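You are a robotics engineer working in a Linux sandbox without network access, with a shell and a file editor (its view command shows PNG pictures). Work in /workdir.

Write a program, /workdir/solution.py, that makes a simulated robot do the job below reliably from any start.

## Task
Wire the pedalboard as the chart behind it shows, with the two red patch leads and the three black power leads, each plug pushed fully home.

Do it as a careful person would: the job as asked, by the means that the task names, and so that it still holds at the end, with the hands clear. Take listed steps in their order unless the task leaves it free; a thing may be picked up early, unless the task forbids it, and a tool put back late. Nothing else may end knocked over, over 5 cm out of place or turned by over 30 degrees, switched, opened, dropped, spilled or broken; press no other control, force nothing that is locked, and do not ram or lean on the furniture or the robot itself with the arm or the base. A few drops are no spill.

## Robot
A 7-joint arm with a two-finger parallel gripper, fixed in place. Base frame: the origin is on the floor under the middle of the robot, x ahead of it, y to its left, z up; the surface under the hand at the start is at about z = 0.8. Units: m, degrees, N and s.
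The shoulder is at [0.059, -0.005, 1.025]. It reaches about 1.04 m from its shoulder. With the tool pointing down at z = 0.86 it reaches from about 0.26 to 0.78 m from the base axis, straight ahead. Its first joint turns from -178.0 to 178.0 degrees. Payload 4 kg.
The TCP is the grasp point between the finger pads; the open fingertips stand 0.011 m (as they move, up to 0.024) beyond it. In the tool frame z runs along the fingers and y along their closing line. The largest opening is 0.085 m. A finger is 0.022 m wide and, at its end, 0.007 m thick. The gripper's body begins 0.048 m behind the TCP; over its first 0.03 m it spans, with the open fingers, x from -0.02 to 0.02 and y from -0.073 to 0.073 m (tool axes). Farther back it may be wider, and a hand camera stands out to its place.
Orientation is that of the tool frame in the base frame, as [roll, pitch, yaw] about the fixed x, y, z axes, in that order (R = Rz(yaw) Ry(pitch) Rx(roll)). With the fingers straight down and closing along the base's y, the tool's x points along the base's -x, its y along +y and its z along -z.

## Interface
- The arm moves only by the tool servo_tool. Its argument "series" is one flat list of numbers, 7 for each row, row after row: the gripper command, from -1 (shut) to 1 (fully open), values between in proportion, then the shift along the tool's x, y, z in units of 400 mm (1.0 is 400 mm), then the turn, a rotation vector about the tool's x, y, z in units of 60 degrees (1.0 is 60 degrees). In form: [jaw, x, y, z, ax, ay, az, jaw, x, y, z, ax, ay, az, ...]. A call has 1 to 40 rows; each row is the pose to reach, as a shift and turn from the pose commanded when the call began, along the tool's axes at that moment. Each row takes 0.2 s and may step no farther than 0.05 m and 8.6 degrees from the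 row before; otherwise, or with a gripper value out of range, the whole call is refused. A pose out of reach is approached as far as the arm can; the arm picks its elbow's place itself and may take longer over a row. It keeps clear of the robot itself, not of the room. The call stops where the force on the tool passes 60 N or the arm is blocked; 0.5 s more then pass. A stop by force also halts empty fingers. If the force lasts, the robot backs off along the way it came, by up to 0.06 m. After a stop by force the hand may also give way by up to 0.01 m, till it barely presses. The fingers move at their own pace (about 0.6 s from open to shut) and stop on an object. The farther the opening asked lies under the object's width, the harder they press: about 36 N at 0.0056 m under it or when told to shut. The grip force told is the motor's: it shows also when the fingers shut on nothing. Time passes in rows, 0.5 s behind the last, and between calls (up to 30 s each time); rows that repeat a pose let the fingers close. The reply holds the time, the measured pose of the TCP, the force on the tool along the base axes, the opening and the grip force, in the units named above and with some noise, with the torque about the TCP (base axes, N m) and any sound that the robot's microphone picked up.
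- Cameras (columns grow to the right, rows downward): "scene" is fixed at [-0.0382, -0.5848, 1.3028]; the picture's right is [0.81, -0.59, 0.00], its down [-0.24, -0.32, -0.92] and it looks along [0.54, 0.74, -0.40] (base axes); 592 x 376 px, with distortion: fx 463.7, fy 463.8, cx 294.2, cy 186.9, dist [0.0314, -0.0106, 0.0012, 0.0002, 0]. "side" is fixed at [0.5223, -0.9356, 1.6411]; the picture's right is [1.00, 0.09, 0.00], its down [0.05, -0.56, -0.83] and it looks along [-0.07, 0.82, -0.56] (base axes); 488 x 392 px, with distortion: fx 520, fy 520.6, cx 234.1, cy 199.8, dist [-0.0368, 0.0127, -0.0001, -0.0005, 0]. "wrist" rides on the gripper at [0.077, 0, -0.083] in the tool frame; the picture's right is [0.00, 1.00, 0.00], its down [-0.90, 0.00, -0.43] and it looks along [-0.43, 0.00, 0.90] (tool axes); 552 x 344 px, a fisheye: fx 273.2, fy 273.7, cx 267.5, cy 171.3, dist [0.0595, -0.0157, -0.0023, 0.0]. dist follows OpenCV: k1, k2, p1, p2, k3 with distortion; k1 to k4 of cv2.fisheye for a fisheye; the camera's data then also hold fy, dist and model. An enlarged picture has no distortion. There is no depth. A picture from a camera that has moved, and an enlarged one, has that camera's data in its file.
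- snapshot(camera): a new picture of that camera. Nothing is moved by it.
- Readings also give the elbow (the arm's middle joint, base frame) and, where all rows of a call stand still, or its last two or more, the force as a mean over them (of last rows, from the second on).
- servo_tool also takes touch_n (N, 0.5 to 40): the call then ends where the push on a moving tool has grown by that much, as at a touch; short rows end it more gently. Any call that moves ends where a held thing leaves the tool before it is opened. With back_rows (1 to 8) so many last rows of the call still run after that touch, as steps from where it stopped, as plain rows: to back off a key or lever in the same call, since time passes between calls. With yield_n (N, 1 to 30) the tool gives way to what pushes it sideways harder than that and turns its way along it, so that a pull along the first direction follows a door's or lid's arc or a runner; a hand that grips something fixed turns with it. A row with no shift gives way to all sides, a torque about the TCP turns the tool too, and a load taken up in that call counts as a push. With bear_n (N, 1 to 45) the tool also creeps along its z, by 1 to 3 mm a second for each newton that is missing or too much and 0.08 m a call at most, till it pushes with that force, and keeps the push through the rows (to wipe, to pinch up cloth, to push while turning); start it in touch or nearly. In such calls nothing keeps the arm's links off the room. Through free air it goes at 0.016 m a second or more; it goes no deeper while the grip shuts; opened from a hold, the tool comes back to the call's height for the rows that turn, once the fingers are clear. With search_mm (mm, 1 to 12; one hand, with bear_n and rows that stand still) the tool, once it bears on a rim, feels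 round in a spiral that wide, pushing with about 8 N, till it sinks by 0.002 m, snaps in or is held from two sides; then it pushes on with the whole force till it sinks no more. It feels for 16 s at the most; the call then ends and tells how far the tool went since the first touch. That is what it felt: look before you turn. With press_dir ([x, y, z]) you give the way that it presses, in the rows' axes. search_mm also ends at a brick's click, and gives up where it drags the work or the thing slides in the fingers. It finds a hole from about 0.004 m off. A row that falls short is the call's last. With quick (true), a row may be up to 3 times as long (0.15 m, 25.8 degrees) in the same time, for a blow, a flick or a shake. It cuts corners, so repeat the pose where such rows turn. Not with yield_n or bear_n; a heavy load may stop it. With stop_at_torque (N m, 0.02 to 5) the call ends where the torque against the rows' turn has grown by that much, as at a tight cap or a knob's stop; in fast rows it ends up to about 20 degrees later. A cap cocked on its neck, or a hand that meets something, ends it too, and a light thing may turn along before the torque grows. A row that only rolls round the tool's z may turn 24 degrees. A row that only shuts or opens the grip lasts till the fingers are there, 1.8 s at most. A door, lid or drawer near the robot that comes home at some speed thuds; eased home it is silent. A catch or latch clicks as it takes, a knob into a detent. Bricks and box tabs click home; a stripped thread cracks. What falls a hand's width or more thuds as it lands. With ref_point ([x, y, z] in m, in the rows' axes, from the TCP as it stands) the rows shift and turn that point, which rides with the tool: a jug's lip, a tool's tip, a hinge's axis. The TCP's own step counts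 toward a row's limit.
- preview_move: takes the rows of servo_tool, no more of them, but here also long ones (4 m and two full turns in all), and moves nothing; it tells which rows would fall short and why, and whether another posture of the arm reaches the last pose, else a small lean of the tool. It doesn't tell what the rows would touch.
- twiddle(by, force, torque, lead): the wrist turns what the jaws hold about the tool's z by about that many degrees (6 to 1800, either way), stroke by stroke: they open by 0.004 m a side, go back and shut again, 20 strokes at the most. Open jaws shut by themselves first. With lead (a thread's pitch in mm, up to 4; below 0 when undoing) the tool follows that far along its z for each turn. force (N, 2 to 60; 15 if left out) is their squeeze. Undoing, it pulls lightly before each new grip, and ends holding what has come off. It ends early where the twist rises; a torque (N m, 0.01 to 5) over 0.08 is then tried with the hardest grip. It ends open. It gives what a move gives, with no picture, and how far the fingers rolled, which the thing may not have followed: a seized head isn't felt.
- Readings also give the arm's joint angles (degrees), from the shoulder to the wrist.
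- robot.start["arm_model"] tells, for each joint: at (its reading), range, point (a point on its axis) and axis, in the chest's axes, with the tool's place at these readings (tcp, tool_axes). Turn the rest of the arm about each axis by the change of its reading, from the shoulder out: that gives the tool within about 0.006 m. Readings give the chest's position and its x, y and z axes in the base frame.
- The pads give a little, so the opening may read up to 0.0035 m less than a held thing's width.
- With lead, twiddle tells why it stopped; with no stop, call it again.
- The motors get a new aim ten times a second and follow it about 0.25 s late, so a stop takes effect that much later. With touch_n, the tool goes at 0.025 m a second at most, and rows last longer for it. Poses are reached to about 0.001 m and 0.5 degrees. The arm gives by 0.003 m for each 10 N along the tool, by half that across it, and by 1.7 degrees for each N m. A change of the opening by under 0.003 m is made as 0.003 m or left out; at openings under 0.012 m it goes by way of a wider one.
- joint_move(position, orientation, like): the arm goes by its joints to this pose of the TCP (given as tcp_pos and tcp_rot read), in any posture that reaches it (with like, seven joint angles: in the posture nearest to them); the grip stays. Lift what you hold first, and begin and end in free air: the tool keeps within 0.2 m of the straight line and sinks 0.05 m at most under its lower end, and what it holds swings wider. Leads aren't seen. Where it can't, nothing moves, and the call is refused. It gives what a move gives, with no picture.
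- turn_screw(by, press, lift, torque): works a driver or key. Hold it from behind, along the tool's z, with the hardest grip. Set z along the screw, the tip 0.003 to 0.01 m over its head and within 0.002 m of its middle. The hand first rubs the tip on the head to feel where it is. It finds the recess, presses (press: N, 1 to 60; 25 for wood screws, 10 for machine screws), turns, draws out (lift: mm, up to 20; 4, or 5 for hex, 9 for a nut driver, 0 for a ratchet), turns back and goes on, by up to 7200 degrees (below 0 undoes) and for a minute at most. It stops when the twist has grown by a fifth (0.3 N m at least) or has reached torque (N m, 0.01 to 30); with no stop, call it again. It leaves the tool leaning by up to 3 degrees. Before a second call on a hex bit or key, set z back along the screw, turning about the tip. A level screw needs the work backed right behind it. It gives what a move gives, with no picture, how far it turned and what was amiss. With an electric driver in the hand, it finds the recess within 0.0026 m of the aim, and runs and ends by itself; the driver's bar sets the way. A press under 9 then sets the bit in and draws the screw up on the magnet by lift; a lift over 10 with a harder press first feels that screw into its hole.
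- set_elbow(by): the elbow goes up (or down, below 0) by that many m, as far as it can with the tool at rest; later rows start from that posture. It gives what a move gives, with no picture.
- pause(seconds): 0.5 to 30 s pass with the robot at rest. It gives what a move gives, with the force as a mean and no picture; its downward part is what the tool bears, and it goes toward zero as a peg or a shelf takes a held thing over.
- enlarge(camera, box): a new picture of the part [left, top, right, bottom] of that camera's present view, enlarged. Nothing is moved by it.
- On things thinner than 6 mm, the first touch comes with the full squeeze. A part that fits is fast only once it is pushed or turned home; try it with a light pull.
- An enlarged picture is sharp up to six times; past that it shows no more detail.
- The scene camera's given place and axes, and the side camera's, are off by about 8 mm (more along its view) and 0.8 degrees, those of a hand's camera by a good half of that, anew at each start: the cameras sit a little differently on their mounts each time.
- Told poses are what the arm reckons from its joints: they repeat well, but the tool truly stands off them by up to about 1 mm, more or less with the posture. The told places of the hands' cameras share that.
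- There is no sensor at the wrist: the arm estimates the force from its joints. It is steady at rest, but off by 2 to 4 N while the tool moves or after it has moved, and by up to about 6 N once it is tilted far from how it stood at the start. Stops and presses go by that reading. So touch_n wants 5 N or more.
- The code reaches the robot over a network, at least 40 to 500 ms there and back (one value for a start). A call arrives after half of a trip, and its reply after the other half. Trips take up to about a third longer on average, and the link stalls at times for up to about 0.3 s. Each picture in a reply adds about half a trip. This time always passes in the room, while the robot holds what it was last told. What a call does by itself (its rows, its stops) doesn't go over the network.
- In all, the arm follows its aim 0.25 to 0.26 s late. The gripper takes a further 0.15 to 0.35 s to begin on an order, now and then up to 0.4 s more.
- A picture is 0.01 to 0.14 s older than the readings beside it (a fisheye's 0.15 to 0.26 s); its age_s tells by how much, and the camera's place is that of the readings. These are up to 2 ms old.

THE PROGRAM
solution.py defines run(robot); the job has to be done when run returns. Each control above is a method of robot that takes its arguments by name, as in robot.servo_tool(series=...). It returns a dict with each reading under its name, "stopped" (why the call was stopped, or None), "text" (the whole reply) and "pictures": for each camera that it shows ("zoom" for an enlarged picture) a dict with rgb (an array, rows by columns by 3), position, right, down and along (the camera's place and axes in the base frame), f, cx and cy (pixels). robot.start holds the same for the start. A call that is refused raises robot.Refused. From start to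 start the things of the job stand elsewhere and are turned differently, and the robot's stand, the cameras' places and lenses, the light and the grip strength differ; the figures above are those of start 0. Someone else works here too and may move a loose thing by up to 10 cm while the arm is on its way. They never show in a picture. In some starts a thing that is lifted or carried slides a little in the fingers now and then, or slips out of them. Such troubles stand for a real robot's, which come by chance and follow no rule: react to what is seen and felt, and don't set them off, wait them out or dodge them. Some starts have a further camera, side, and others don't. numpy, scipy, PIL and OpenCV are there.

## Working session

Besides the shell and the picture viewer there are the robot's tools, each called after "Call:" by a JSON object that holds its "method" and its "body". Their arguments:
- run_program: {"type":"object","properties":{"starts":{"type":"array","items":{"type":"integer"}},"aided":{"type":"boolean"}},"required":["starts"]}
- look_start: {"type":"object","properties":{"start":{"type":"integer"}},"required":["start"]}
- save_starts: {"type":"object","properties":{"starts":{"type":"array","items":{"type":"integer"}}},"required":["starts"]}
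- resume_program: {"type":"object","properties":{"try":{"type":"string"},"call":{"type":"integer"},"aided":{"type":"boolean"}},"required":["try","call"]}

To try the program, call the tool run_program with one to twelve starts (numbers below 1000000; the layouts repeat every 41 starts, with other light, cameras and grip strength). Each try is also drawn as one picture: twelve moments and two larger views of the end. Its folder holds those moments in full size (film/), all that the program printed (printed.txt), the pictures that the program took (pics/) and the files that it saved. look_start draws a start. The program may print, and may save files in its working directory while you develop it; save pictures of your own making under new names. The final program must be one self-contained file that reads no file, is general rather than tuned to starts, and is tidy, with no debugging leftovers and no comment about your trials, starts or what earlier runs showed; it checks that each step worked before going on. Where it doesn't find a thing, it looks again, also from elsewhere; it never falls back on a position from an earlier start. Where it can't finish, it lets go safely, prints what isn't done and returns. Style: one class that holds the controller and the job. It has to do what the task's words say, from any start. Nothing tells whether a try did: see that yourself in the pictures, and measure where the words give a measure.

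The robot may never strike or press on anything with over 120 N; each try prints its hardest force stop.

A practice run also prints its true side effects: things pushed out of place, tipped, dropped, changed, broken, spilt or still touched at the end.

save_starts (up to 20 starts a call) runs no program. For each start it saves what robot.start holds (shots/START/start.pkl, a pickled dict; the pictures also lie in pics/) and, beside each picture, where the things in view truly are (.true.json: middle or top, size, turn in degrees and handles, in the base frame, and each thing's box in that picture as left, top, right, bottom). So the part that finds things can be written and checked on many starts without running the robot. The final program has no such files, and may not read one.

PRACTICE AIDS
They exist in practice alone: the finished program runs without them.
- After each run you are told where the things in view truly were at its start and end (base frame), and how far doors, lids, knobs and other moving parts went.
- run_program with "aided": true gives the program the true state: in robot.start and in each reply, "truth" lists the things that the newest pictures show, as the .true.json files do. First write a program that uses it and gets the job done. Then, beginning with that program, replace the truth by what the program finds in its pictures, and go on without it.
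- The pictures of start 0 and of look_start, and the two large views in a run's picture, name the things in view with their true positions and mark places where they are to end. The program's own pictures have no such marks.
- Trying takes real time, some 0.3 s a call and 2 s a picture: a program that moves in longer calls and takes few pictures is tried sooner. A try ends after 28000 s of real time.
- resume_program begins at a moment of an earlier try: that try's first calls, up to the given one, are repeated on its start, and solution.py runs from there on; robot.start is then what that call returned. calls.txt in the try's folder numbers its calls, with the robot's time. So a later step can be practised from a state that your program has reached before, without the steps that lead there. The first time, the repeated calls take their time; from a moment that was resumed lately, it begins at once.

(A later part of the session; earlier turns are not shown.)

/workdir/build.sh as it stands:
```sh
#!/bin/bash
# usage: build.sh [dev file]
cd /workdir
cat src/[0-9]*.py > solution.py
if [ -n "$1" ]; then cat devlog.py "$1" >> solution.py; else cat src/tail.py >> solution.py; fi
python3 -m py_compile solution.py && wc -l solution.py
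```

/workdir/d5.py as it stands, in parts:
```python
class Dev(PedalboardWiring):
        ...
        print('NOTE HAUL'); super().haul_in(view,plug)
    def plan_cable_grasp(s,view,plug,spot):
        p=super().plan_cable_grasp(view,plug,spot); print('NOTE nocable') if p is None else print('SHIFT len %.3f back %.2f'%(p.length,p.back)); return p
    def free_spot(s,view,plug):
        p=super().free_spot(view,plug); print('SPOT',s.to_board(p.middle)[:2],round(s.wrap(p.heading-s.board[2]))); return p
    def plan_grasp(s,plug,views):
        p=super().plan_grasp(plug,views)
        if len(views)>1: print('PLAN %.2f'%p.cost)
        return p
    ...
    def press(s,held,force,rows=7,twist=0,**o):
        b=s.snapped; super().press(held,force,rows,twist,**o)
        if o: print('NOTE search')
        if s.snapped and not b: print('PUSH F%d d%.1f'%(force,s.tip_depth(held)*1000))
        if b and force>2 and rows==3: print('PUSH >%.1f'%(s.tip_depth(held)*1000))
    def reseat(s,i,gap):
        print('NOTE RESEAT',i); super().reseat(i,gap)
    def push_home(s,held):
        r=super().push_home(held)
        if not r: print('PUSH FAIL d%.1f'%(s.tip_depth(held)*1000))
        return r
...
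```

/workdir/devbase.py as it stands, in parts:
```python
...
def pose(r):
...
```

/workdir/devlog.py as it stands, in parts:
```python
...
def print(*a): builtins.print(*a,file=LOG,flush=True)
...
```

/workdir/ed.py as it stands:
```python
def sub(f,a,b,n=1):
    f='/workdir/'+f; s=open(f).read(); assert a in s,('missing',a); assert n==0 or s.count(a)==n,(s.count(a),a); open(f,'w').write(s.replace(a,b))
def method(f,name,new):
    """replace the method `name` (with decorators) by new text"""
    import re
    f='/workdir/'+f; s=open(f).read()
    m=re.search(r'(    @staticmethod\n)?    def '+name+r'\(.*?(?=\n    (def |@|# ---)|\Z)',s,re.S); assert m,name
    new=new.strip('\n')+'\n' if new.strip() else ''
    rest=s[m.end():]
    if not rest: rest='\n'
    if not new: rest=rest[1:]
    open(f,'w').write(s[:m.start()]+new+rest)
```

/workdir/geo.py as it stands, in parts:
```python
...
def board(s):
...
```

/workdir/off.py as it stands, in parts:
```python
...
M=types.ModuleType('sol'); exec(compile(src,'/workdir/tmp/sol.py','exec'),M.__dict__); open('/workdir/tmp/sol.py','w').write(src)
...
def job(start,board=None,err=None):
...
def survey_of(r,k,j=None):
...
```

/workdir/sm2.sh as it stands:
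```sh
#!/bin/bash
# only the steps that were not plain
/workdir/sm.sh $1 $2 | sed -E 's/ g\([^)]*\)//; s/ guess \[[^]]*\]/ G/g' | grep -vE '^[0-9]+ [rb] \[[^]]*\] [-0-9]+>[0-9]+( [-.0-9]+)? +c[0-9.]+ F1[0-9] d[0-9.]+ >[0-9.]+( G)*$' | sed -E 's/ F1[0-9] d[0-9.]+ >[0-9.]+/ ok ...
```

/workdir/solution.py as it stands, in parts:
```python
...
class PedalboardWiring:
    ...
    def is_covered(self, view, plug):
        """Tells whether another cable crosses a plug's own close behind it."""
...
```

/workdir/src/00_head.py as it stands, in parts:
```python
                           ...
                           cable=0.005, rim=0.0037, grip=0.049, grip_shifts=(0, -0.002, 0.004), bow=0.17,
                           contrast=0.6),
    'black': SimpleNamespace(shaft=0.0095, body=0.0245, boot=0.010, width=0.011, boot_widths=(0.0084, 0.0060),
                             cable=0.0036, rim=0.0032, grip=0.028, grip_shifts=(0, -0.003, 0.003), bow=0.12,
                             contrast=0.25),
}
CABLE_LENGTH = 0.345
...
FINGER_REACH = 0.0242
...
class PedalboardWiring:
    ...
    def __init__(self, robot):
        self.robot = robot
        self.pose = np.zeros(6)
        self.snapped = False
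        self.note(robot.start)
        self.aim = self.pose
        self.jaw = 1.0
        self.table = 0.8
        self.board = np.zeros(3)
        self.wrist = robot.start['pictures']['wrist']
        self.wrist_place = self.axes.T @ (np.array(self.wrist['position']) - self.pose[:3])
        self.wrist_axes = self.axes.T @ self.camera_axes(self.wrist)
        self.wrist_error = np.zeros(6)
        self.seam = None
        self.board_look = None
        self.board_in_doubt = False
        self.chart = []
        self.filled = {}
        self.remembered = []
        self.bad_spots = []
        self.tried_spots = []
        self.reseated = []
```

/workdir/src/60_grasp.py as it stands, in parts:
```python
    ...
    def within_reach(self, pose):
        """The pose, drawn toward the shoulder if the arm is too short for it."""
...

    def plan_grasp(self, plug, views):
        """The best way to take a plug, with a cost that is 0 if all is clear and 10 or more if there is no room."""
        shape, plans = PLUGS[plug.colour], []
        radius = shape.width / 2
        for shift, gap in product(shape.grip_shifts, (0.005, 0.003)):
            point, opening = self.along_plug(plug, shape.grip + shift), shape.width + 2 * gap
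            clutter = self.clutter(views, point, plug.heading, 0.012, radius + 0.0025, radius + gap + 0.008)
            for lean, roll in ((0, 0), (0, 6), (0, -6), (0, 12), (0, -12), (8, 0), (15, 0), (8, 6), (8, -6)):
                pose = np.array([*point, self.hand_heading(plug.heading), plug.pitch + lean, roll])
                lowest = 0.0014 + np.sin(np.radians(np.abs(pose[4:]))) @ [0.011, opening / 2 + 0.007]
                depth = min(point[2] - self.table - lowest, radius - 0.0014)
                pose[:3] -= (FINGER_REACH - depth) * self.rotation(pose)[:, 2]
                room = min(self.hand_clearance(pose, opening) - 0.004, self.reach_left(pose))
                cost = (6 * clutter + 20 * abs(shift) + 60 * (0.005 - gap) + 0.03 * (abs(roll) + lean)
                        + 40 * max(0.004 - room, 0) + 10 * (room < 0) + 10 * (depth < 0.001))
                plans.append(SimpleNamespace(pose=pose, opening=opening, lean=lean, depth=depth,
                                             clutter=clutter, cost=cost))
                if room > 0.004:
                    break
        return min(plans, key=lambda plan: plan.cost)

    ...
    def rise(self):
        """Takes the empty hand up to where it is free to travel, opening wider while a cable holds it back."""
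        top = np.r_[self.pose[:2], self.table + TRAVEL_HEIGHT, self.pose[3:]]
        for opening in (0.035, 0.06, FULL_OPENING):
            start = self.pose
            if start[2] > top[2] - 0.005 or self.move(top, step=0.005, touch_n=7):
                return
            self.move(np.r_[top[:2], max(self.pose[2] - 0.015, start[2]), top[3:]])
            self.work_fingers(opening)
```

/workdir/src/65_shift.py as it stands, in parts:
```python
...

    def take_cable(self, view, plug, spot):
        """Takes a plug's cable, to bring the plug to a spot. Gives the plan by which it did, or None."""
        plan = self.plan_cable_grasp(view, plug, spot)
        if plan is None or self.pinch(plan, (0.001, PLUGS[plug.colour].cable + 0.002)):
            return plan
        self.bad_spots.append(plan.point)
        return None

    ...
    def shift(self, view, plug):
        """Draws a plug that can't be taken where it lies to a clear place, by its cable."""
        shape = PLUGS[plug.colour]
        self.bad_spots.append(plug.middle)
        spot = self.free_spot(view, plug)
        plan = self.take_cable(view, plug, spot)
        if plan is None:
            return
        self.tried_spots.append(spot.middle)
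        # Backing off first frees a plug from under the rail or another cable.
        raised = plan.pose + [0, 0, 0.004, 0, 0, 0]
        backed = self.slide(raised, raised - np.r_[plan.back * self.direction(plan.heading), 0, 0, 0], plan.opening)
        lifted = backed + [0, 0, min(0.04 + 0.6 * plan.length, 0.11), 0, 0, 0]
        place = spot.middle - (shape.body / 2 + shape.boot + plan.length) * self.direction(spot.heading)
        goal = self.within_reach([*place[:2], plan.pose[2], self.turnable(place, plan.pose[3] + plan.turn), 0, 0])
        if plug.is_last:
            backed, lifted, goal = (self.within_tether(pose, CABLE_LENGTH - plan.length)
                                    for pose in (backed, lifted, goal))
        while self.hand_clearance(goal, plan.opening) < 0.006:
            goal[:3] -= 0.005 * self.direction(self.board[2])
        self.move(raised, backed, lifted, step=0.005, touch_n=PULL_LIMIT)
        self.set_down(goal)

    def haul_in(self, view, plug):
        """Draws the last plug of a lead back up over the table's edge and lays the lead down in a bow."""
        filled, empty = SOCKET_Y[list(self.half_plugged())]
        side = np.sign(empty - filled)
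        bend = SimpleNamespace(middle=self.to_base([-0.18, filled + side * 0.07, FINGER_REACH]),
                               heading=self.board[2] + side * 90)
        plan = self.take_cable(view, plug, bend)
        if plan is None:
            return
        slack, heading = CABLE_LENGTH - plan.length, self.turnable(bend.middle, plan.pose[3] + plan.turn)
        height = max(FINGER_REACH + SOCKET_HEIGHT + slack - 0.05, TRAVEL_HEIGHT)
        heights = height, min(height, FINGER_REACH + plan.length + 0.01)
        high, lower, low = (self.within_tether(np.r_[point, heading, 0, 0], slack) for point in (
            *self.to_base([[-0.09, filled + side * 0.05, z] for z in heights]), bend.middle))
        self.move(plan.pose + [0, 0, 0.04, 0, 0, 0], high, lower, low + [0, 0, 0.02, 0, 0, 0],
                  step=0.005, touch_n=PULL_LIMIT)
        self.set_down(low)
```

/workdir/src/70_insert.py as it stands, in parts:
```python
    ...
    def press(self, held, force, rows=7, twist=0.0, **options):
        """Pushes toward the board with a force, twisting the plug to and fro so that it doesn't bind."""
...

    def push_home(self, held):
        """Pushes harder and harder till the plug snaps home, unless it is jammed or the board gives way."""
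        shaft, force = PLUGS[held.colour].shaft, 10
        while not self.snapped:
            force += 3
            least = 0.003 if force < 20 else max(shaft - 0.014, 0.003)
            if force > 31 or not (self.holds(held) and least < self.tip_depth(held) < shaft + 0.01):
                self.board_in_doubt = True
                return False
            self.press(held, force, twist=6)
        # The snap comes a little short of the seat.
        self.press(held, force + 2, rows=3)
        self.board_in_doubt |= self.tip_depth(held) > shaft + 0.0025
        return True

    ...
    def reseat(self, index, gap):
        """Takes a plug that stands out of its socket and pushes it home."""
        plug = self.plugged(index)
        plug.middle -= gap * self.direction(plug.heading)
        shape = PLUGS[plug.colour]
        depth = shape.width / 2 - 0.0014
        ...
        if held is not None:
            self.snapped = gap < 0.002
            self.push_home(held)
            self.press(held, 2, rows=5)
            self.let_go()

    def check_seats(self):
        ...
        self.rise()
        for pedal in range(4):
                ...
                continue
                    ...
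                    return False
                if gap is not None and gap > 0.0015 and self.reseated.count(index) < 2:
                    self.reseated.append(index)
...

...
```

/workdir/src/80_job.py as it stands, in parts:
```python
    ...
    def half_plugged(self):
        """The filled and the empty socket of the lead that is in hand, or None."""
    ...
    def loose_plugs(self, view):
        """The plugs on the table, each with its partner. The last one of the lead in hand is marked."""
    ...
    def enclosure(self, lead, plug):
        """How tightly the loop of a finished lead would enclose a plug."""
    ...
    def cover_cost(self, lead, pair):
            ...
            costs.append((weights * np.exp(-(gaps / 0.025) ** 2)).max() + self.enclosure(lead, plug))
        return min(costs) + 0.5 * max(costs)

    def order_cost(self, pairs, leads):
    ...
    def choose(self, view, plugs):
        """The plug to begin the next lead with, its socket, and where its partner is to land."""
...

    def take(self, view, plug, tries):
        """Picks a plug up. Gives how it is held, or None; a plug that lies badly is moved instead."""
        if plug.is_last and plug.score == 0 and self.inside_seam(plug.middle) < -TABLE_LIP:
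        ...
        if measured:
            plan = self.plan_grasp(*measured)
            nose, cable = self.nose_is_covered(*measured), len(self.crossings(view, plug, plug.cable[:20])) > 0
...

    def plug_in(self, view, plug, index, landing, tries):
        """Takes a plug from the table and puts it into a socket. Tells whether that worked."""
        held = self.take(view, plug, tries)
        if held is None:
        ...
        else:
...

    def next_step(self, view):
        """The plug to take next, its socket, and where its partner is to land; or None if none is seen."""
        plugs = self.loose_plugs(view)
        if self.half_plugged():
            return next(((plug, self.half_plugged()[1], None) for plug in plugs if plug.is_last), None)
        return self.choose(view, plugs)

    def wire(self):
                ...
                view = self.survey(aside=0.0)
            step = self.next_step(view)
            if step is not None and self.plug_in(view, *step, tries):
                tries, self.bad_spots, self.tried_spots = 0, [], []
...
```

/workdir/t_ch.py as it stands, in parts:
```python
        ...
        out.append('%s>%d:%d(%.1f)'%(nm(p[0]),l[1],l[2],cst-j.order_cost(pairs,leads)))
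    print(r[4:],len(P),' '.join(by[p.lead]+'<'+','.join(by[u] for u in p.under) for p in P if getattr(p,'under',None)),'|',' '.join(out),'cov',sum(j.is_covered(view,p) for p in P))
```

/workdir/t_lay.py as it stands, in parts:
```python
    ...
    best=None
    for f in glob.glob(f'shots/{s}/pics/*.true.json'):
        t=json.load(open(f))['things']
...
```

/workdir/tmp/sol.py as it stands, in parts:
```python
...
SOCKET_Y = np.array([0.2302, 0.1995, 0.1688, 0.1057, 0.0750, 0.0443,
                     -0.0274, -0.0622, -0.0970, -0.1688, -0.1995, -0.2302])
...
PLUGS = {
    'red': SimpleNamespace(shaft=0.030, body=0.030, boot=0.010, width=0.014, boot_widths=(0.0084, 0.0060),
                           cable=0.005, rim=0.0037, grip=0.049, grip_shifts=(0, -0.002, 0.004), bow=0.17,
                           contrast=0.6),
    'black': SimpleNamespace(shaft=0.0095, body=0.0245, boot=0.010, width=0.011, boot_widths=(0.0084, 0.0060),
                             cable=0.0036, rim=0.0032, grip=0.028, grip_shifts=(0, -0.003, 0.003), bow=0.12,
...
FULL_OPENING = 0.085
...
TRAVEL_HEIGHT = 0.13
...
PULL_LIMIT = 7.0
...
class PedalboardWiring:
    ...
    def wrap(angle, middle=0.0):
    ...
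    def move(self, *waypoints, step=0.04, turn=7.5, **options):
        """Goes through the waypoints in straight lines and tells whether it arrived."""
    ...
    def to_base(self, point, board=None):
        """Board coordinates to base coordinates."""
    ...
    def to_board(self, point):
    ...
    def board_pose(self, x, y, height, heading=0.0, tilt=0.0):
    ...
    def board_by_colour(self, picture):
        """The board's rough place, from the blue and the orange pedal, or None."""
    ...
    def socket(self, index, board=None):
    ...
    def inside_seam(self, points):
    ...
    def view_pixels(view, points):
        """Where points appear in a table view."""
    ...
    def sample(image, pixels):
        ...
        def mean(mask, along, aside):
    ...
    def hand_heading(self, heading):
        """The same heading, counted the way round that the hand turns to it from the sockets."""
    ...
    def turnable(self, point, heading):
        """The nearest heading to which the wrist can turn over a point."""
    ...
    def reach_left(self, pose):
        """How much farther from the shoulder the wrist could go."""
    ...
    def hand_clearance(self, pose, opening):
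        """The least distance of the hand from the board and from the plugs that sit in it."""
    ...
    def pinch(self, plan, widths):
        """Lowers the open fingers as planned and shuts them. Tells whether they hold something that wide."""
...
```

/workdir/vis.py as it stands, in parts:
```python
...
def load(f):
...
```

```bash
cd /workdir && python3 - <<'EOF'
from ed import *
sub('src/60_grasp.py','''        top = np.r_[self.pose[:2], self.table + TRAVEL_HEIGHT, self.pose[3:]]
        for opening in (0.035, 0.06, FULL_OPENING):
            start = self.pose
            if start[2] > top[2] - 0.005 or self.move(top, step=0.005, touch_n=7):
                return
            self.move(np.r_[top[:2], max(self.pose[2] - 0.015, start[2]), top[3:]])
''','''        top = self.within_reach(np.r_[self.pose[:2], self.table + TRAVEL_HEIGHT, self.pose[3:]])
        for opening in (0.035, 0.06, FULL_OPENING):
            start = self.pose
            if start[2] > top[2] - 0.005:
                return
            self.move(np.r_[start[:2], min(start[2] + 0.02, top[2]), start[3:]], top, step=0.005, touch_n=PULL_LIMIT)
            if not self.reading['stopped']:
                return
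            self.move(np.r_[self.pose[:2], max(self.pose[2] - 0.015, start[2]), top[3:]])
''')
sub('t_ch.py',",'cov',sum(j.is_covered(view,p) for p in P)","")
EOF
grep -h "out of reach" runs/032_*/log.txt | sed -E 's/q=\[[^]]*\]//; s/rot=\[[^]]*\]//; s/F=\[[^]]*\]//' | cut -c1-210 | head -8; python3 t_ch.py 021_2 023_4 027_10 023_12 027_28 032_55 032_59 032_56 032_61 032_41
```

```text
  #83 t192.3 servo7 {'bear_n': 13, 'press_dir': [-0.9937644854810227, -0.00243421332240783, -0.11147296534200346], 'ref_point': [-0.0295658917202884, -0.00030000000000000046, 0.01709249956079129]} b=[-0.0202  0
  #84 t193.8 servo7 {'bear_n': 16, 'press_dir': [-0.9941415470566128, -0.0013056273166630304, -0.10807811875303212], 'ref_point': [-0.0295658917202884, -0.00030000000000000046, 0.01709249956079129]} b=[-0.0181 
  #85 t195.0 servo7 {'bear_n': 19, 'press_dir': [-0.9944913060805798, 0.002727727600322997, -0.10478359428975695], 'ref_point': [-0.0295658917202884, -0.00030000000000000046, 0.01709249956079129]} b=[-0.0159  0
  #86 t196.0 servo3 {'bear_n': 21, 'press_dir': [-0.9937675313591889, -0.0032176747222812446, -0.1114259403623983], 'ref_point': [-0.0295658917202884, -0.00030000000000000046, 0.01709249956079129]} b=[-0.0159  
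  #89 t201.7 servo14 {'touch_n': 7} b=[-0.0177  0.1981  0.1005]   op=0.0197   {'out of reach, approached as far as the arm can': 'row 8 (row 8: joint 4 at its end (1 is at the shoulder); short by 0.006 m and 0.
  #92 t206.7 servo10 {'touch_n': 7} b=[-0.0176  0.1979  0.0995]   op=0.0357   {'out of reach, approached as far as the arm can': 'row 4 (row 4: joint 4 at its end (1 is at the shoulder); short by 0.006 m and 0.
  #95 t211.8 servo10 {'touch_n': 7} b=[-0.017   0.1978  0.1005]   op=0.0605   {'out of reach, approached as far as the arm can': 'row 4 (row 4: joint 4 at its end (1 is at the shoulder); short by 0.006 m and 0.
  #98 t216.7 servo10 {'touch_n': 7} b=[-0.0172  0.1978  0.1   ]   op=0.0853   {'out of reach, approached as far as the arm can': 'row 4 (row 4: joint 4 at its end (1 is at the shoulder); short by 0.006 m and 0.
2 10 b-13<r-10 | r+4>2:3(1.3) r-10>5:9(1.3) b-13>8:10(0.0) b+8>4:7(0.2) b+24>1:6(0.4)
4 10  | r+7>5:9(1.4) b+17>1:6(1.9) r-7>2:3(1.2) b+8>4:7(0.1) b-15>8:10(0.0)
10 10 r+5<b+13 | b+13>1:6(3.2) r+5>2:3(0.2) r-6>5:9(0.4) b-16>8:10(0.0) b+26>4:7(1.2)
12 10 b-20<r-13 | b+12>1:6(3.4) r+5>2:3(0.1) b-2>4:7(1.0) r-13>5:9(0.2) b-20>8:10(0.1)
28 10  | b+16>1:6(3.3) r+2>2:3(0.3) r-11>5:9(0.3) b-13>8:10(0.0) b+21>4:7(0.9)
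55 10  | r+4>5:9(1.8) b+15>4:7(1.5) r-14>2:3(1.6) b+23>1:6(0.4) b-18>8:10(0.0)
59 10  | r-22>5:9(1.5) b+17>1:6(2.7) r+6>2:3(0.1) b+5>4:7(0.1) b-22>8:10(0.1)
56 10  | r+5>5:9(1.6) b+14>1:6(1.3) r-6>2:3(0.8) b-15>8:10(0.0) b+22>4:7(1.0)
61 10  | r+20>2:3(0.1) r-11>5:9(0.7) b-1>8:10(0.4) b+6>4:7(0.1) b+34>1:6(1.4)
41 10 b-16<r-5 | r-5>5:9(1.2) b+10>4:7(1.5) r+11>2:3(0.0) b-16>8:10(0.0) b+22>1:6(0.4)
```

```bash
cd /workdir && python3 - <<'EOF'
from off import *
out=[]
for s in range(40):
    st=pickle.load(open(f'shots/{s}/start.pkl','rb')); j=job(st); j.board=j.board_by_colour(st['pictures']['scene'])
    out.append((round(min(j.reach_left(j.board_pose(-0.016,M.SOCKET_Y[i],0.068)) for i in (1,10))*1000),s))
print(sorted(out)[:12])
j,view,V=survey_of('032_56',2); print(j.reach_left(j.board_pose(-0.016,M.SOCKET_Y[1],0.068)),j.reach_left(j.board_pose(-0.016,M.SOCKET_Y[1],0.068,tilt=8)),j.reach_left(j.board_pose(-0.0177,.198,0.1005,tilt=-6)))
EOF
grep -h "#8[36] " runs/032_start56/log.txt | sed -E 's/.*b=/b=/' | cut -c1-330; python3 mkres.py 032_55 9
```

```text
[(9, 25), (13, 15), (15, 5), (20, 24), (33, 29), (46, 32), (48, 12), (48, 30), (58, 10), (69, 36), (71, 37), (73, 18)]
0.027136277764848726 0.06587808313194587 -0.006789132903313955
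b=[-0.0202  0.2015  0.0687] rot=[-177.0, -6.2, -135.6] F=[-7.8, -8.7, -0.3] op=0.0109 q=[  68   77  -45    5 -136 -106  -27]  {'out of reach, approached as far as the arm can': 'row 3 (row 3: joint 4 at its end (1 is at the shoulder); short by 0.001 m and 3.0 degrees)'}
b=[-0.0159  0.2007  0.0685] rot=[-178.8, -6.4, -135.3] F=[-8.0, -10.0, 2.1] op=0.0109 q=[  67   78  -46    4 -136 -106  -26]  {'out of reach, approached as far as the arm can': 'row 1 (row 1: joint 4 at its end (1 is at the shoulder); short by 0.0 m and 0.0 degrees)'}
1803 solution.py
call 306
```

```bash
cd /workdir && python3 - <<'EOF'
from ed import *
sub('src/60_grasp.py','''    def plan_grasp(self, plug, views):
        """The best way to take a plug, with a cost that is 0 if all is clear and 10 or more if there is no room."""
        shape, plans = PLUGS[plug.colour], []
        radius = shape.width / 2
''','''    def plan_grasp(self, plug, views, index=None):
        """The best way to take a plug, with a cost that is 0 if all is clear and 10 or more if there is no room."""
        shape, plans = PLUGS[plug.colour], []
        radius = shape.width / 2
        slants = [(0, 0), (0, 6), (0, -6), (0, 12), (0, -12), (8, 0), (15, 0), (8, 6), (8, -6)]
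        if index is not None and self.reach_left(self.board_pose(-0.016, SOCKET_Y[index], 0.068)) < 0.04:
            # A hand that leans back reaches farther.
            slants = [slant for slant in slants if slant[0] > 0]
''')
sub('src/60_grasp.py','''for lean, roll in ((0, 0), (0, 6), (0, -6), (0, 12), (0, -12), (8, 0), (15, 0), (8, 6), (8, -6)):''','for lean, roll in slants:')
sub('src/80_job.py','def take(self, view, plug, tries):','def take(self, view, plug, index, tries):')
sub('src/80_job.py','"""Picks a plug up. Gives','"""Picks a plug up for a socket. Gives')
sub('src/80_job.py','self.plan_grasp(*measured)','self.plan_grasp(*measured, index)')
sub('src/80_job.py','self.take(view, plug, tries)','self.take(view, plug, index, tries)')
sub('d5.py','''def plan_grasp(s,plug,views):
        p=super().plan_grasp(plug,views)''','''def plan_grasp(s,plug,views,*a):
        p=super().plan_grasp(plug,views,*a)''')
EOF
python3 mkres.py 032_55 9
```

```text
1807 solution.py
call 306
```

Call:
{"method": "resume_program", "body": {"try": "032_start55", "call": 306}}

```text
start 55: the program ran to its end; ended at 931 s after 137 calls; force stops 0; side effects: none; picture: runs/033_start55/film.png
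truly, at the start (base frame, m): red patch lead middle [0.349, 0.464, 0.808]; patch plug middle [0.443, 0.388, 0.807], turned 74.0 degrees; patch plug middle [0.462, 0.432, 0.807], turned -161.0 degrees; red patch lead middle [0.65, 0.212, 0.803]; patch plug middle [0.557, 0.287, 0.807], turned -158.0 degrees; patch plug middle [0.594, 0.317, 0.807], turned -165.0 degrees; black power lead middle [0.229, 0.612, 0.802]; power plug middle [0.287, 0.516, 0.805], turned -170.0 degrees; power plug middle [0.322, 0.549, 0.805], turned 116.0 degrees; black power lead middle [0.334, 0.32, 0.801]; power plug middle [0.281, 0.418, 0.805], turned 16.0 degrees; power plug middle [0.327, 0.431, 0.805], turned 16.0 degrees; black power lead middle [0.615, 0.121, 0.802]; power plug middle [0.527, 0.189, 0.805], turned -149.0 degrees; power plug middle [0.563, 0.22, 0.805], turned 60.0 degrees; pedalboard middle [0.563, 0.483, 0.845], turned -43.0 degrees
truly, at the end (base frame, m): red patch lead middle [0.337, 0.448, 0.829]; patch plug middle [0.441, 0.508, 0.849], turned -47.0 degrees; patch plug middle [0.395, 0.55, 0.849], turned 139.0 degrees; red patch lead middle [0.495, 0.32, 0.828]; patch plug middle [0.486, 0.465, 0.849], turned 104.0 degrees; patch plug middle [0.642, 0.32, 0.849], turned 134.0 degrees; black power lead middle [0.384, 0.424, 0.836]; power plug middle [0.533, 0.411, 0.849], turned 162.0 degrees; power plug middle [0.367, 0.566, 0.849], turned 141.0 degrees; black power lead middle [0.429, 0.382, 0.846]; power plug middle [0.559, 0.387, 0.849], turned 134.0 degrees; power plug middle [0.459, 0.481, 0.849], turned 137.0 degrees; black power lead middle [0.552, 0.25, 0.826]; power plug middle [0.584, 0.362, 0.849], turned -38.0 degrees; power plug middle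 [0.66, 0.294, 0.849], turned 113.0 degrees; pedalboard middle [0.563, 0.483, 0.845], turned -43.0 degrees
```

```bash
cd /workdir && ./sm2.sh 033; python3 mkres.py 027_28 10
```

```text
== 033_start55
1 b [-.15 .11] 72>7 nomeasure
2 b [-.13 .13] 60>7 c1.3 SPOT [-.12 .24] 60 SHIFT .01 back .07
3 b [-.11 .17] 50>7 c0.6 nose SPOT [-.17 .24] 50 SHIFT .10 back .14 8:1.4 G
5 b [-.16 .19] 69>4 c0.3 ok 8:1.0
DONE 10 137
1807 solution.py
call 314
```

Call:
{"method": "resume_program", "body": {"try": "027_start28", "call": 314}}

```text
start 28: the program ran to its end; ended at 1162 s after 217 calls; force stops 0; side effects: none; picture: runs/034_start28/film.png
truly, at the start (base frame, m): red patch lead middle [0.351, 0.526, 0.803]; patch plug middle [0.411, 0.423, 0.807], turned 141.0 degrees; patch plug middle [0.447, 0.455, 0.807], turned -149.0 degrees; red patch lead middle [0.613, 0.303, 0.803]; patch plug middle [0.498, 0.336, 0.807], turned -134.0 degrees; patch plug middle [0.52, 0.378, 0.807], turned -142.0 degrees; black power lead middle [0.139, 0.581, 0.802]; power plug middle [0.197, 0.486, 0.805], turned -148.0 degrees; power plug middle [0.232, 0.519, 0.805], turned 64.0 degrees; black power lead middle [0.383, 0.444, 0.802]; power plug middle [0.295, 0.513, 0.805], turned -151.0 degrees; power plug middle [0.332, 0.543, 0.805], turned 52.0 degrees; black power lead middle [0.54, 0.178, 0.802]; power plug middle [0.446, 0.239, 0.805], turned -144.0 degrees; power plug middle [0.48, 0.273, 0.805], turned 67.0 degrees
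truly, at the end (base frame, m): red patch lead middle [0.311, 0.494, 0.824]; patch plug middle [0.412, 0.555, 0.849], turned -46.0 degrees; patch plug middle [0.365, 0.597, 0.849], turned 140.0 degrees; red patch lead middle [0.467, 0.368, 0.827]; patch plug middle [0.457, 0.512, 0.849], turned 74.0 degrees; patch plug middle [0.614, 0.369, 0.849], turned 135.0 degrees; black power lead middle [0.411, 0.407, 0.825]; power plug middle [0.531, 0.435, 0.849], turned -53.0 degrees; power plug middle [0.43, 0.528, 0.849], turned 141.0 degrees; black power lead middle [0.36, 0.471, 0.833]; power plug middle [0.338, 0.613, 0.849], turned -14.0 degrees; power plug middle [0.505, 0.459, 0.848], turned 130.0 degrees; black power lead middle [0.525, 0.298, 0.826]; power plug middle [0.557, 0.411, 0.849], turned -38.0 degrees; power plug middle [0.632, 0.342, 0.849], turned -22.0 degrees; pedalboard middle [0.534, 0.531, 0.845], turned -43.0 degrees
```

```bash
cd /workdir && ./sm2.sh 034; python3 mkres.py 032_69 5
```

```text
== 034_start28
1 b [-.11 .15] 77>1 c0.0 nose SPOT [-.12 .24] 77 SHIFT .10 back .16
2 b [-.11 .15] 76>1 c0.0 nose DRAWne ok
3 b [-.01 .18] 26>6 c12.4 nose SPOT [-.19 .07] -84 SHIFT .04 back .02
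4 b [-.01 .18] 19>6 nomeasure SPOT [-.19 .07] -84 SHIFT .07 back .08
5 b [-.01 .18] 23>6 nomeasure SPOT [-.19 .07] -84 SHIFT .03 back .02
6 b [-.02 .16] 9>6 nomeasure SPOT [-.19 -.06] -87 SHIFT .02 back .02
7 b [-.02 .15] 9>6 nomeasure SPOT [-.19 .07] -84 SHIFT .03 back .02
8 b [-.13 .11] -1>6 c2.0 search ok 6:0.6
DONE 10 217
1807 solution.py
call 146
```

```bash
cd /workdir && cat lg.sh | head -20; ./lg.sh 034_28 1 1 | tail -12 | cut -c1-140; echo; ./lg.sh 034_28 3 3 | tail -9 | cut -c1-140; ./sm.sh 032 55 | grep ">8"; ./sm.sh 032 53 | grep ">1 "; ./sm.sh 032 61 | grep ">4 "
```

```text
#!/bin/bash
# lg.sh RUN_START from_step to_step
awk -v a="$2" -v b="$3" '/^PLUGS /{k=$2} k>=a&&k<=b' runs/${1/_/_start}/log.txt | grep -v "enlarge\|snapshot\|^COL\|^PLUGS" | sed -E 's/ t[0-9.]+ / /; s/q=\[[^]]*\]//; s/\b0\.([0-9]{3})[0-9]*/.\1/g; s/ +/ /g; s/rot=\[([^,]*), ([^,]*), ([^]]*)\]/r\3/; s/.touch_n.: /T/; s/servo/s/; s/the push on the tool grew by/push/' | cut -c1-${4:-135}
PLAN 0.06
NOTE nose
SPOT [-0.12 0.24] 77
SHIFT len .102 back 0.16
 #12 s9 b=[-.135 .033 .130] r-45.2 F=[-1.8, 0.9, -0.6] op=.016 {'mean force': [-1.3, 0.52, -0.23]}
 #13 s21 {T10} b=[-.136 .033 .032] r-45.2 F=[-0.8, 1.1, 1.3] op=.016 
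 #14 s9 {T6} b=[-.135 .033 .027] r-45.2 F=[-1.5, 0.1, 3.1] op=.016 stopped in row 9: the force on the tool changed by as much as was as
 #15 s5 b=[-.135 .033 .028] r-45.2 F=[-1.7, -0.1, 2.1] op=.016 {'mean force': [-1.58, 0.04, 2.24]}
 #16 s22 {T7.0} b=[-.135 .033 .130] r-45.2 F=[-0.5, -0.4, -0.3] op=.016 
 #17 s16 b=[-.120 0. .309] r-132.4 F=[0.0, -0.4, 0.3] op=.085 {'mean force': [0.09, -0.46, 0.41]}
 #18 joint0 b=[-.120 0. .309] r-132.4 F=[0.1, -0.6, 0.3] op=.085 
 #20 s7 b=[-.119 .099 .309] r-132.4 F=[-0.3, -1.2, 0.9] op=.085 {'mean force': [-0.54, -0.72, 0.84]}

 #74 s26 {T7.0} b=[-.078 .158 .030] r-113.5 F=[1.2, 3.7, 0.5] op=.003 stopped in row 3: the force on the tool changed by as much as was
 #75 s5 b=[-.078 .158 .030] r-113.5 F=[1.1, 3.7, 0.7] op=.003 {'mean force': [1.15, 3.67, 0.65]}
 #76 s25 {T7.0} b=[-.079 .158 .032] r-118.2 F=[0.1, 3.8, 0.3] op=.003 stopped in row 3: the force on the tool changed by as much as was
 #77 s3 {T8} b=[-.079 .158 .027] r-118.2 F=[1.2, 4.4, 3.8] op=.003 
 #78 s2 b=[-.078 .159 .028] r-118.1 F=[-0.8, 0.3, 0.9] op=.017 {'mean force': [-0.78, 0.87, 1.27]}
 #79 s23 {T7.0} b=[-.080 .158 .128] r-118.1 F=[-0.4, 0.4, -0.4] op=.017 
 #80 s11 b=[-.119 .000 .310] r-132.7 F=[-1.0, -0.6, 0.5] op=.085 {'mean force': [-0.95, -0.65, 0.5]}
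 #81 joint0 b=[-.120 -.000 .309] r-132.7 F=[-0.6, -1.5, 1.1] op=.085 
 #83 s7 b=[-.120 .100 0.31 ] r-132.4 F=[0.5, -0.9, 0.6] op=.085 {'mean force': [0.2, -0.49, 0.65]}
6 b [-.16 -.08] 73>8 c0.0 search F19 d11.0 >11.0
2 b [-.12 .10] 48>1 c0.0 g(1.4,-1.8,3) F13 d7.7 >7.7
10 b [-.10 .21] 64>4 c0.0 DRAW F16 d8.6 >8.6 4:0.8
```

```bash
cd /workdir && python3 - <<'EOF'
import glob,re,numpy as np
for col in ('black','red'):
    R=[]
    for f in glob.glob('runs/02[37]_*/log.txt')+glob.glob('runs/032_*/log.txt'):
        t=open(f).read(); seats=dict(re.findall(r'SEAT (\d+):(\S+)',t))
        for m in re.finditer(r'^STEP \d+ '+col+r'.*?-> (\d+)(.*?)(?=^PLUGS|\Z)',t,re.S|re.M):
            a=re.search(r'PUSH F(\d+) d(\S+)',m[2]); b=re.search(r'PUSH >(\S+)',m[2])
            if a and b: R.append((int(a[1]),float(a[2]),float(b[1]),float(seats.get(m[1],0) if seats.get(m[1])!='None' else -1)))
    R=np.array(R); print(col,len(R),'F',dict(zip(*[x.tolist() for x in np.unique(R[:,0],return_counts=True)])),'final',np.percentile(R[:,2],[0,5,25,50,75,95,100]).round(1),'adv',np.percentile(R[:,2]-R[:,1],[25,50,75,95,100]).round(1))
    print(R[(R[:,3]!=0)|(R[:,2]<(8.9 if col=='black' else 29.4))].tolist())
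EOF
awk '/^STEP 2 /{f=1} /^STEP 3 /{f=0} f' runs/032_start53/log.txt | grep bear_n | sed -E "s/'press_dir.*\]\} b=/ b=/; s/q=\[[^]]*\]//" | cut -c1-210; sed -n '/def see_seat/,$p' src/67_inhand.py
```

```text
black 99 F {10.0: 4, 13.0: 65, 16.0: 27, 19.0: 3} final [ 7.7  9.   9.5  9.9 10.2 10.7 14. ] adv [0.  0.1 0.3 1.4 3.4]
[[16.0, 8.9, 8.8, 0.6], [16.0, 9.5, 9.6, 0.8], [13.0, 8.6, 8.7, 0.0], [16.0, 8.6, 8.6, 0.8], [19.0, 11.0, 11.0, 1.4], [13.0, 7.7, 7.7, 1.2]]
red 75 F {13.0: 1, 16.0: 53, 19.0: 20, 25.0: 1} final [28.3 29.6 30.2 30.6 30.8 34.4 36.6] adv [0.  0.  0.1 1.5 5.2]
[[19.0, 28.3, 28.3, 0.0], [19.0, 30.7, 30.7, 0.6]]
  #82 t178.6 servo7 {'bear_n': 10,  b=[-0.0239  0.1998  0.0693] rot=[-179.7, -4.5, -138.3] F=[-5.0, -9.4, 1.7] op=0.0109   {'mean force': [-4.29, -8.62, 1.55]}
  #83 t180.6 servo7 {'bear_n': 13,  b=[-0.0203  0.2     0.0687] rot=[-179.9, -4.9, -138.1] F=[-7.1, -10.4, 1.6] op=0.0109   {'heard': 'snap'}
  #84 t181.9 servo3 {'bear_n': 15,  b=[-0.0202  0.2     0.0688] rot=[-179.7, -5.1, -138.1] F=[-8.5, -13.4, 2.0] op=0.0109   {'mean force': [-8.24, -11.95, 1.58]}
  #85 t183.6 servo5 {'bear_n': 2,  b=[-0.0205  0.1999  0.0685] rot=[179.9, -4.2, -138.2] F=[-1.1, -0.5, -0.7] op=0.0109   {'mean force': [-2.8, -2.75, -0.35]}
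    def see_seat(self, picture, index):
        """How far the plug in a socket stands out from its seat, or None if no plug is seen there."""
        colour = SOCKET_COLOUR[index]
        gaps, asides = (grid.ravel() for grid in np.meshgrid(np.arange(-0.003, PLUGS[colour].shaft, 0.0002),
                                                             np.linspace(-0.002, 0.002, 11)))
        tips = np.column_stack([PLUGS[colour].shaft - gaps, SOCKET_Y[index] + asides, SOCKET_HEIGHT + 0 * gaps])
        support = self.edge_support(picture, colour, without='front',
                                    place=lambda points: self.to_base(tips[:, None] + points * [-1, 1, 1]))
        best = (support - 0.03 * np.log1p((gaps / 0.002) ** 2)).argmax()
        return gaps[best] if support[best] > 0.45 else None
```

```bash
cd /workdir && python3 - <<'EOF'
from off import *
out=[]
for s in range(40):
    best=max((json.load(open(f))['things'] for f in glob.glob(f'shots/{s}/pics/*.true.json')),key=len)
    st=pickle.load(open(f'shots/{s}/start.pkl','rb')); j=job(st); j.board=j.board_by_colour(st['pictures']['scene']); o=''
    for x in best:
        if 'lead' in x['name']: mid=j.to_board(x.get('centre',x.get('middle')))
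        elif x['name']=='power plug':
            p=j.to_board(x['centre'])
            if 0.09<p[1]<0.19 and p[0]>-0.2: o+=' %s(%.2f,%.2f)'%('L' if mid[1]>p[1] else 'R',p[0],p[1])
    if o: out.append('%d:%s'%(s,o.replace('0.','.')))
print(len(out),'; '.join(out))
EOF
```

```text
20 0: R(-.18,.11) R(-.13,.11); 2: R(-.16,.10) R(-.12,.12); 4: L(-.13,.18) R(-.17,.10); 9: R(-.16,.11); 10: R(-.17,.13) R(-.10,.13); 12: L(-.16,.12) L(-.12,.12); 13: R(-.18,.11) R(-.13,.11); 14: R(-.13,.18) R(-.09,.15); 15: R(-.18,.15); 17: R(-.17,.16) R(-.12,.17); 18: L(-.14,.18); 19: R(-.19,.10) R(-.14,.10); 22: R(-.14,.14) R(-.10,.14); 26: L(-.18,.14) L(-.13,.13); 27: L(-.16,.16) L(-.12,.16); 34: L(-.12,.18) L(-.11,.18); 36: L(-.17,.15); 37: L(-.16,.18); 38: R(-.16,.14) R(-.11,.14); 39: R(-.17,.10)
```

```bash
cd /workdir && python3 - <<'EOF'
from ed import *
method('src/65_shift.py','plan_cable_grasp','''
    def plan_cable_grasp(self, view, plug, spot=None, length=0.0):
        """The best way to take a plug's cable about so far behind it, to bring the plug to a spot; or None."""
        shape, plans, opening = PLUGS[plug.colour], [], 0.017
        crossings = self.crossings(view, plug, plug.cable)
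        for count in range(2, min(40, len(plug.cable) - 2)):
            point, ahead = plug.cable[count], plug.cable[count - 2] - plug.cable[count + 2]
            heading = np.degrees(np.arctan2(ahead[1], ahead[0]))
            turn = self.wrap(spot.heading - heading) if spot else 0.0
            seen = self.sample(view.mask[plug.colour], self.view_pixels(view, plug.cable[count - 2:count + 3]))
            clutter = self.clutter([view], point, heading, 0.013, 0.006, 0.018)
            if seen.mean() < 0.6 or clutter > 0.25 or self.inside_seam(point) < 0.004:
                continue
            behind = crossings - (shape.shaft + shape.body + shape.boot + 0.006 * count)
            back, miss = 0.02 + crossings[behind < 0].max(initial=0), abs(0.006 * count - length)
            cost = (8 * miss + 16 * max(miss - 0.11, 0) + 6 * clutter + 2 * ((0 < behind) & (behind < 0.05)).any()
                    + sum(np.exp(-(np.linalg.norm(point - bad) / 0.012) ** 2) for bad in self.bad_spots))
            for half_turn in (0, 180):
                pose = np.array([*point[:2], self.table + FINGER_REACH + 0.0003,
                                 self.hand_heading(heading + half_turn), 0, 0])
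                room = min(self.hand_clearance(pose, opening) - 0.005, self.reach_left(pose))
                lost_turn = abs(self.turnable(spot.middle if spot else point, pose[3] + turn) - pose[3] - turn)
                if room > 0 and self.turnable(point, pose[3]) == pose[3]:
                    plans.append(SimpleNamespace(pose=pose, opening=opening, depth=0.004, point=point,
                                                 heading=heading, turn=turn, length=0.006 * count, back=back,
                                                 cost=cost + lost_turn / 50 + abs(pose[3] - self.board[2]) / 900))
        return min(plans, key=lambda plan: plan.cost, default=None)
''')
method('src/65_shift.py','take_cable','''
    def take_cable(self, view, plug, **wishes):
        """Takes a plug's cable. Gives the plan by which it did, or None."""
        plan = self.plan_cable_grasp(view, plug, **wishes)
        if plan is None or self.pinch(plan, (0.001, PLUGS[plug.colour].cable + 0.002)):
            return plan
        self.bad_spots.append(plan.point)
        return None
''')
sub('src/65_shift.py','self.take_cable(view, plug, spot)','self.take_cable(view, plug, spot=spot)')
sub('src/65_shift.py','self.take_cable(view, plug, bend)','self.take_cable(view, plug, spot=bend)')
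sub('src/65_shift.py','''    def haul_in(self, view, plug):''','''    def make_way(self, view, plug, lead):
        """Draws a free lead back by its bend, till its plugs are clear of the place of another lead's loop."""
        left, right = SOCKET_Y[list(lead[1:])]
        ends = self.to_board([plug.middle, plug.partner.middle])[:, 1]
        if self.to_board(plug.cable[len(plug.cable) // 2])[1] > ends.mean():
            aside = left + 0.05 - ends.min()
        else:
            aside = right - 0.05 - ends.max()
        plan = self.take_cable(view, plug, length=CABLE_LENGTH / 2)
        if plan is None:
            return
        x, y, _ = self.to_board(plan.point)
        goal = np.r_[self.to_base([min(x, -0.08), y + aside, 0])[:2], plan.pose[2:]]
        goal[:3] += max(0.035 - self.inside_seam(goal[:3]), 0) * self.seam[1]
        goal[3] = self.turnable(goal, goal[3])
        self.move(plan.pose + [0, 0, 0.025, 0, 0, 0], step=0.005, touch_n=PULL_LIMIT)
        self.set_down(self.within_reach(goal))

    def haul_in(self, view, plug):''')
sub('src/80_job.py','''        return min(costs) + 0.5 * max(costs)
''','''        # What would lie too badly can be drawn out of the way beforehand.
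        return min(min(costs) + 0.5 * max(costs), 1.3)
''')
method('src/80_job.py','next_step','''
    def next_step(self, view, plugs):
        """The plug to take next, its socket, and where its partner is to land; or None if none is seen."""
        if self.half_plugged():
            return next(((plug, self.half_plugged()[1], None) for plug in plugs if plug.is_last), None)
        return self.choose(view, plugs)

    def clear_place(self, view, plugs, plug, index):
        """Moves a lead whose plug the loop of the next one would enclose. Tells whether there was one."""
        lead = next(lead for lead in self.chart if index in lead[1:])
        others = [other for other in plugs if other.lead != plug.lead and self.enclosure(lead, other) > 1]
        if not others or self.half_plugged() or self.cleared.count(lead) == 3:
            return False
        self.cleared.append(lead)
        self.make_way(view, max(others, key=lambda other: self.enclosure(lead, other)), lead)
        return True
''')
sub('src/80_job.py','''            step = self.next_step(view)
            if step is not None and self.plug_in''','''            plugs = self.loose_plugs(view)
            step = self.next_step(view, plugs)
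            if step is not None and self.clear_place(view, plugs, *step[:2]):
                continue
            if step is not None and self.plug_in''')
sub('src/00_head.py','''        self.reseated = []
''','''        self.cleared = []
        self.reseated = []
''')
sub('src/00_head.py','''                           contrast=0.6),''','''                           contrast=0.6, push=18),''')
sub('src/00_head.py','''                             contrast=0.25),''','''                             contrast=0.25, push=15),''')
sub('src/70_insert.py','''    def push_home(self, held):
''','''    def push_home(self, held, force=10):
''')
sub('src/70_insert.py','''        shaft, force = PLUGS[held.colour].shaft, 10
''','''        shaft = PLUGS[held.colour].shaft
''')
sub('src/70_insert.py','self.press(held, force + 2, rows=3)','self.press(held, force + 2, rows=4, twist=6)')
sub('src/70_insert.py','''            self.snapped = gap < 0.002
            self.push_home(held)
''','''            self.snapped = gap < 0.002
            self.press(held, 10)
            self.push_home(held, shape.push if self.snapped else 10)
''')
sub('src/70_insert.py','gap > 0.0015 and','gap > 0.0007 and')
sub('d5.py','''def plan_cable_grasp(s,view,plug,spot):
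        p=super().plan_cable_grasp(view,plug,spot);''','''def make_way(s,view,plug,lead):
        print('STEP',s.k,'WAY',s.to_board(plug.middle)[:2].round(3)); super().make_way(view,plug,lead)
    def take_cable(s,*a,**k):
        p=super().take_cable(*a,**k); p is None and print('NOTE nopinch'); return p
    def set_down(s,pose):
        if s.reading['stopped']: print('NOTE held')
        super().set_down(pose)
    def plan_cable_grasp(s,view,plug,**k):
        p=super().plan_cable_grasp(view,plug,**k);''')
sub('d5.py',"force>2 and rows==3","force>2 and rows==4")
sub('d5.py','''def push_home(s,held):
        r=super().push_home(held)''','''def push_home(s,held,*a):
        r=super().push_home(held,*a)''')
EOF
python3 t_ch.py 021_2 023_4 027_10 023_12 027_28 032_55 032_59 032_56 032_61 032_41 023_13 021_17 027_27; ./build.sh d5.py
```

```text
2 10 b-13<r-10 | r+4>2:3(1.2) r-10>5:9(1.3) b-13>8:10(0.0) b+8>4:7(0.1) b+24>1:6(0.4)
4 10  | r+7>2:3(1.6) r-7>5:9(0.6) b+8>4:7(0.1) b-15>8:10(0.0) b+17>1:6(0.1)
10 10 r+5<b+13 | r+5>2:3(3.5) r-6>5:9(0.5) b-16>8:10(0.0) b+13>4:7(0.3) b+26>1:6(0.6)
12 10 b-20<r-13 | r+5>2:3(1.5) b-2>4:7(1.0) r-13>5:9(0.2) b+12>1:6(0.0) b-20>8:10(0.1)
28 10  | r+2>2:3(1.5) r-11>5:9(0.4) b-13>8:10(0.0) b+16>4:7(0.4) b+21>1:6(0.3)
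55 10  | r+4>2:3(1.5) r-14>5:9(0.5) b-18>8:10(0.0) b+15>4:7(0.5) b+23>1:6(0.4)
59 10  | r+6>2:3(1.4) r-22>5:9(1.0) b+5>4:7(0.0) b+17>1:6(0.1) b-22>8:10(0.1)
56 10  | r+5>2:3(1.5) r-6>5:9(0.6) b-15>8:10(0.0) b+14>4:7(0.4) b+22>1:6(0.3)
61 10  | r+20>2:3(0.1) r-11>5:9(0.6) b-1>8:10(0.4) b+6>4:7(0.1) b+34>1:6(1.4)
41 10 b-16<r-5 | r-5>5:9(1.2) r+11>2:3(1.3) b+10>4:7(0.2) b-16>8:10(0.0) b+22>1:6(0.4)
13 10 r-9<b-17 b-17<r-9 | r-9>5:9(2.5) b+10>4:7(1.4) r+11>2:3(0.0) b-17>8:10(0.0) b+27>1:6(0.7)
17 10 b+21<r+14 | r+0>5:9(0.2) b+14>4:7(1.4) r+14>2:3(0.1) b+21>1:6(0.3) b-18>8:10(0.0)
27 10 b+0<b-18 b+20<r+10 | r+10>2:3(0.2) r-13>5:9(1.7) b-18>8:10(0.2) b+0>4:7(0.0) b+20>1:6(0.3)
1837 solution.py
```

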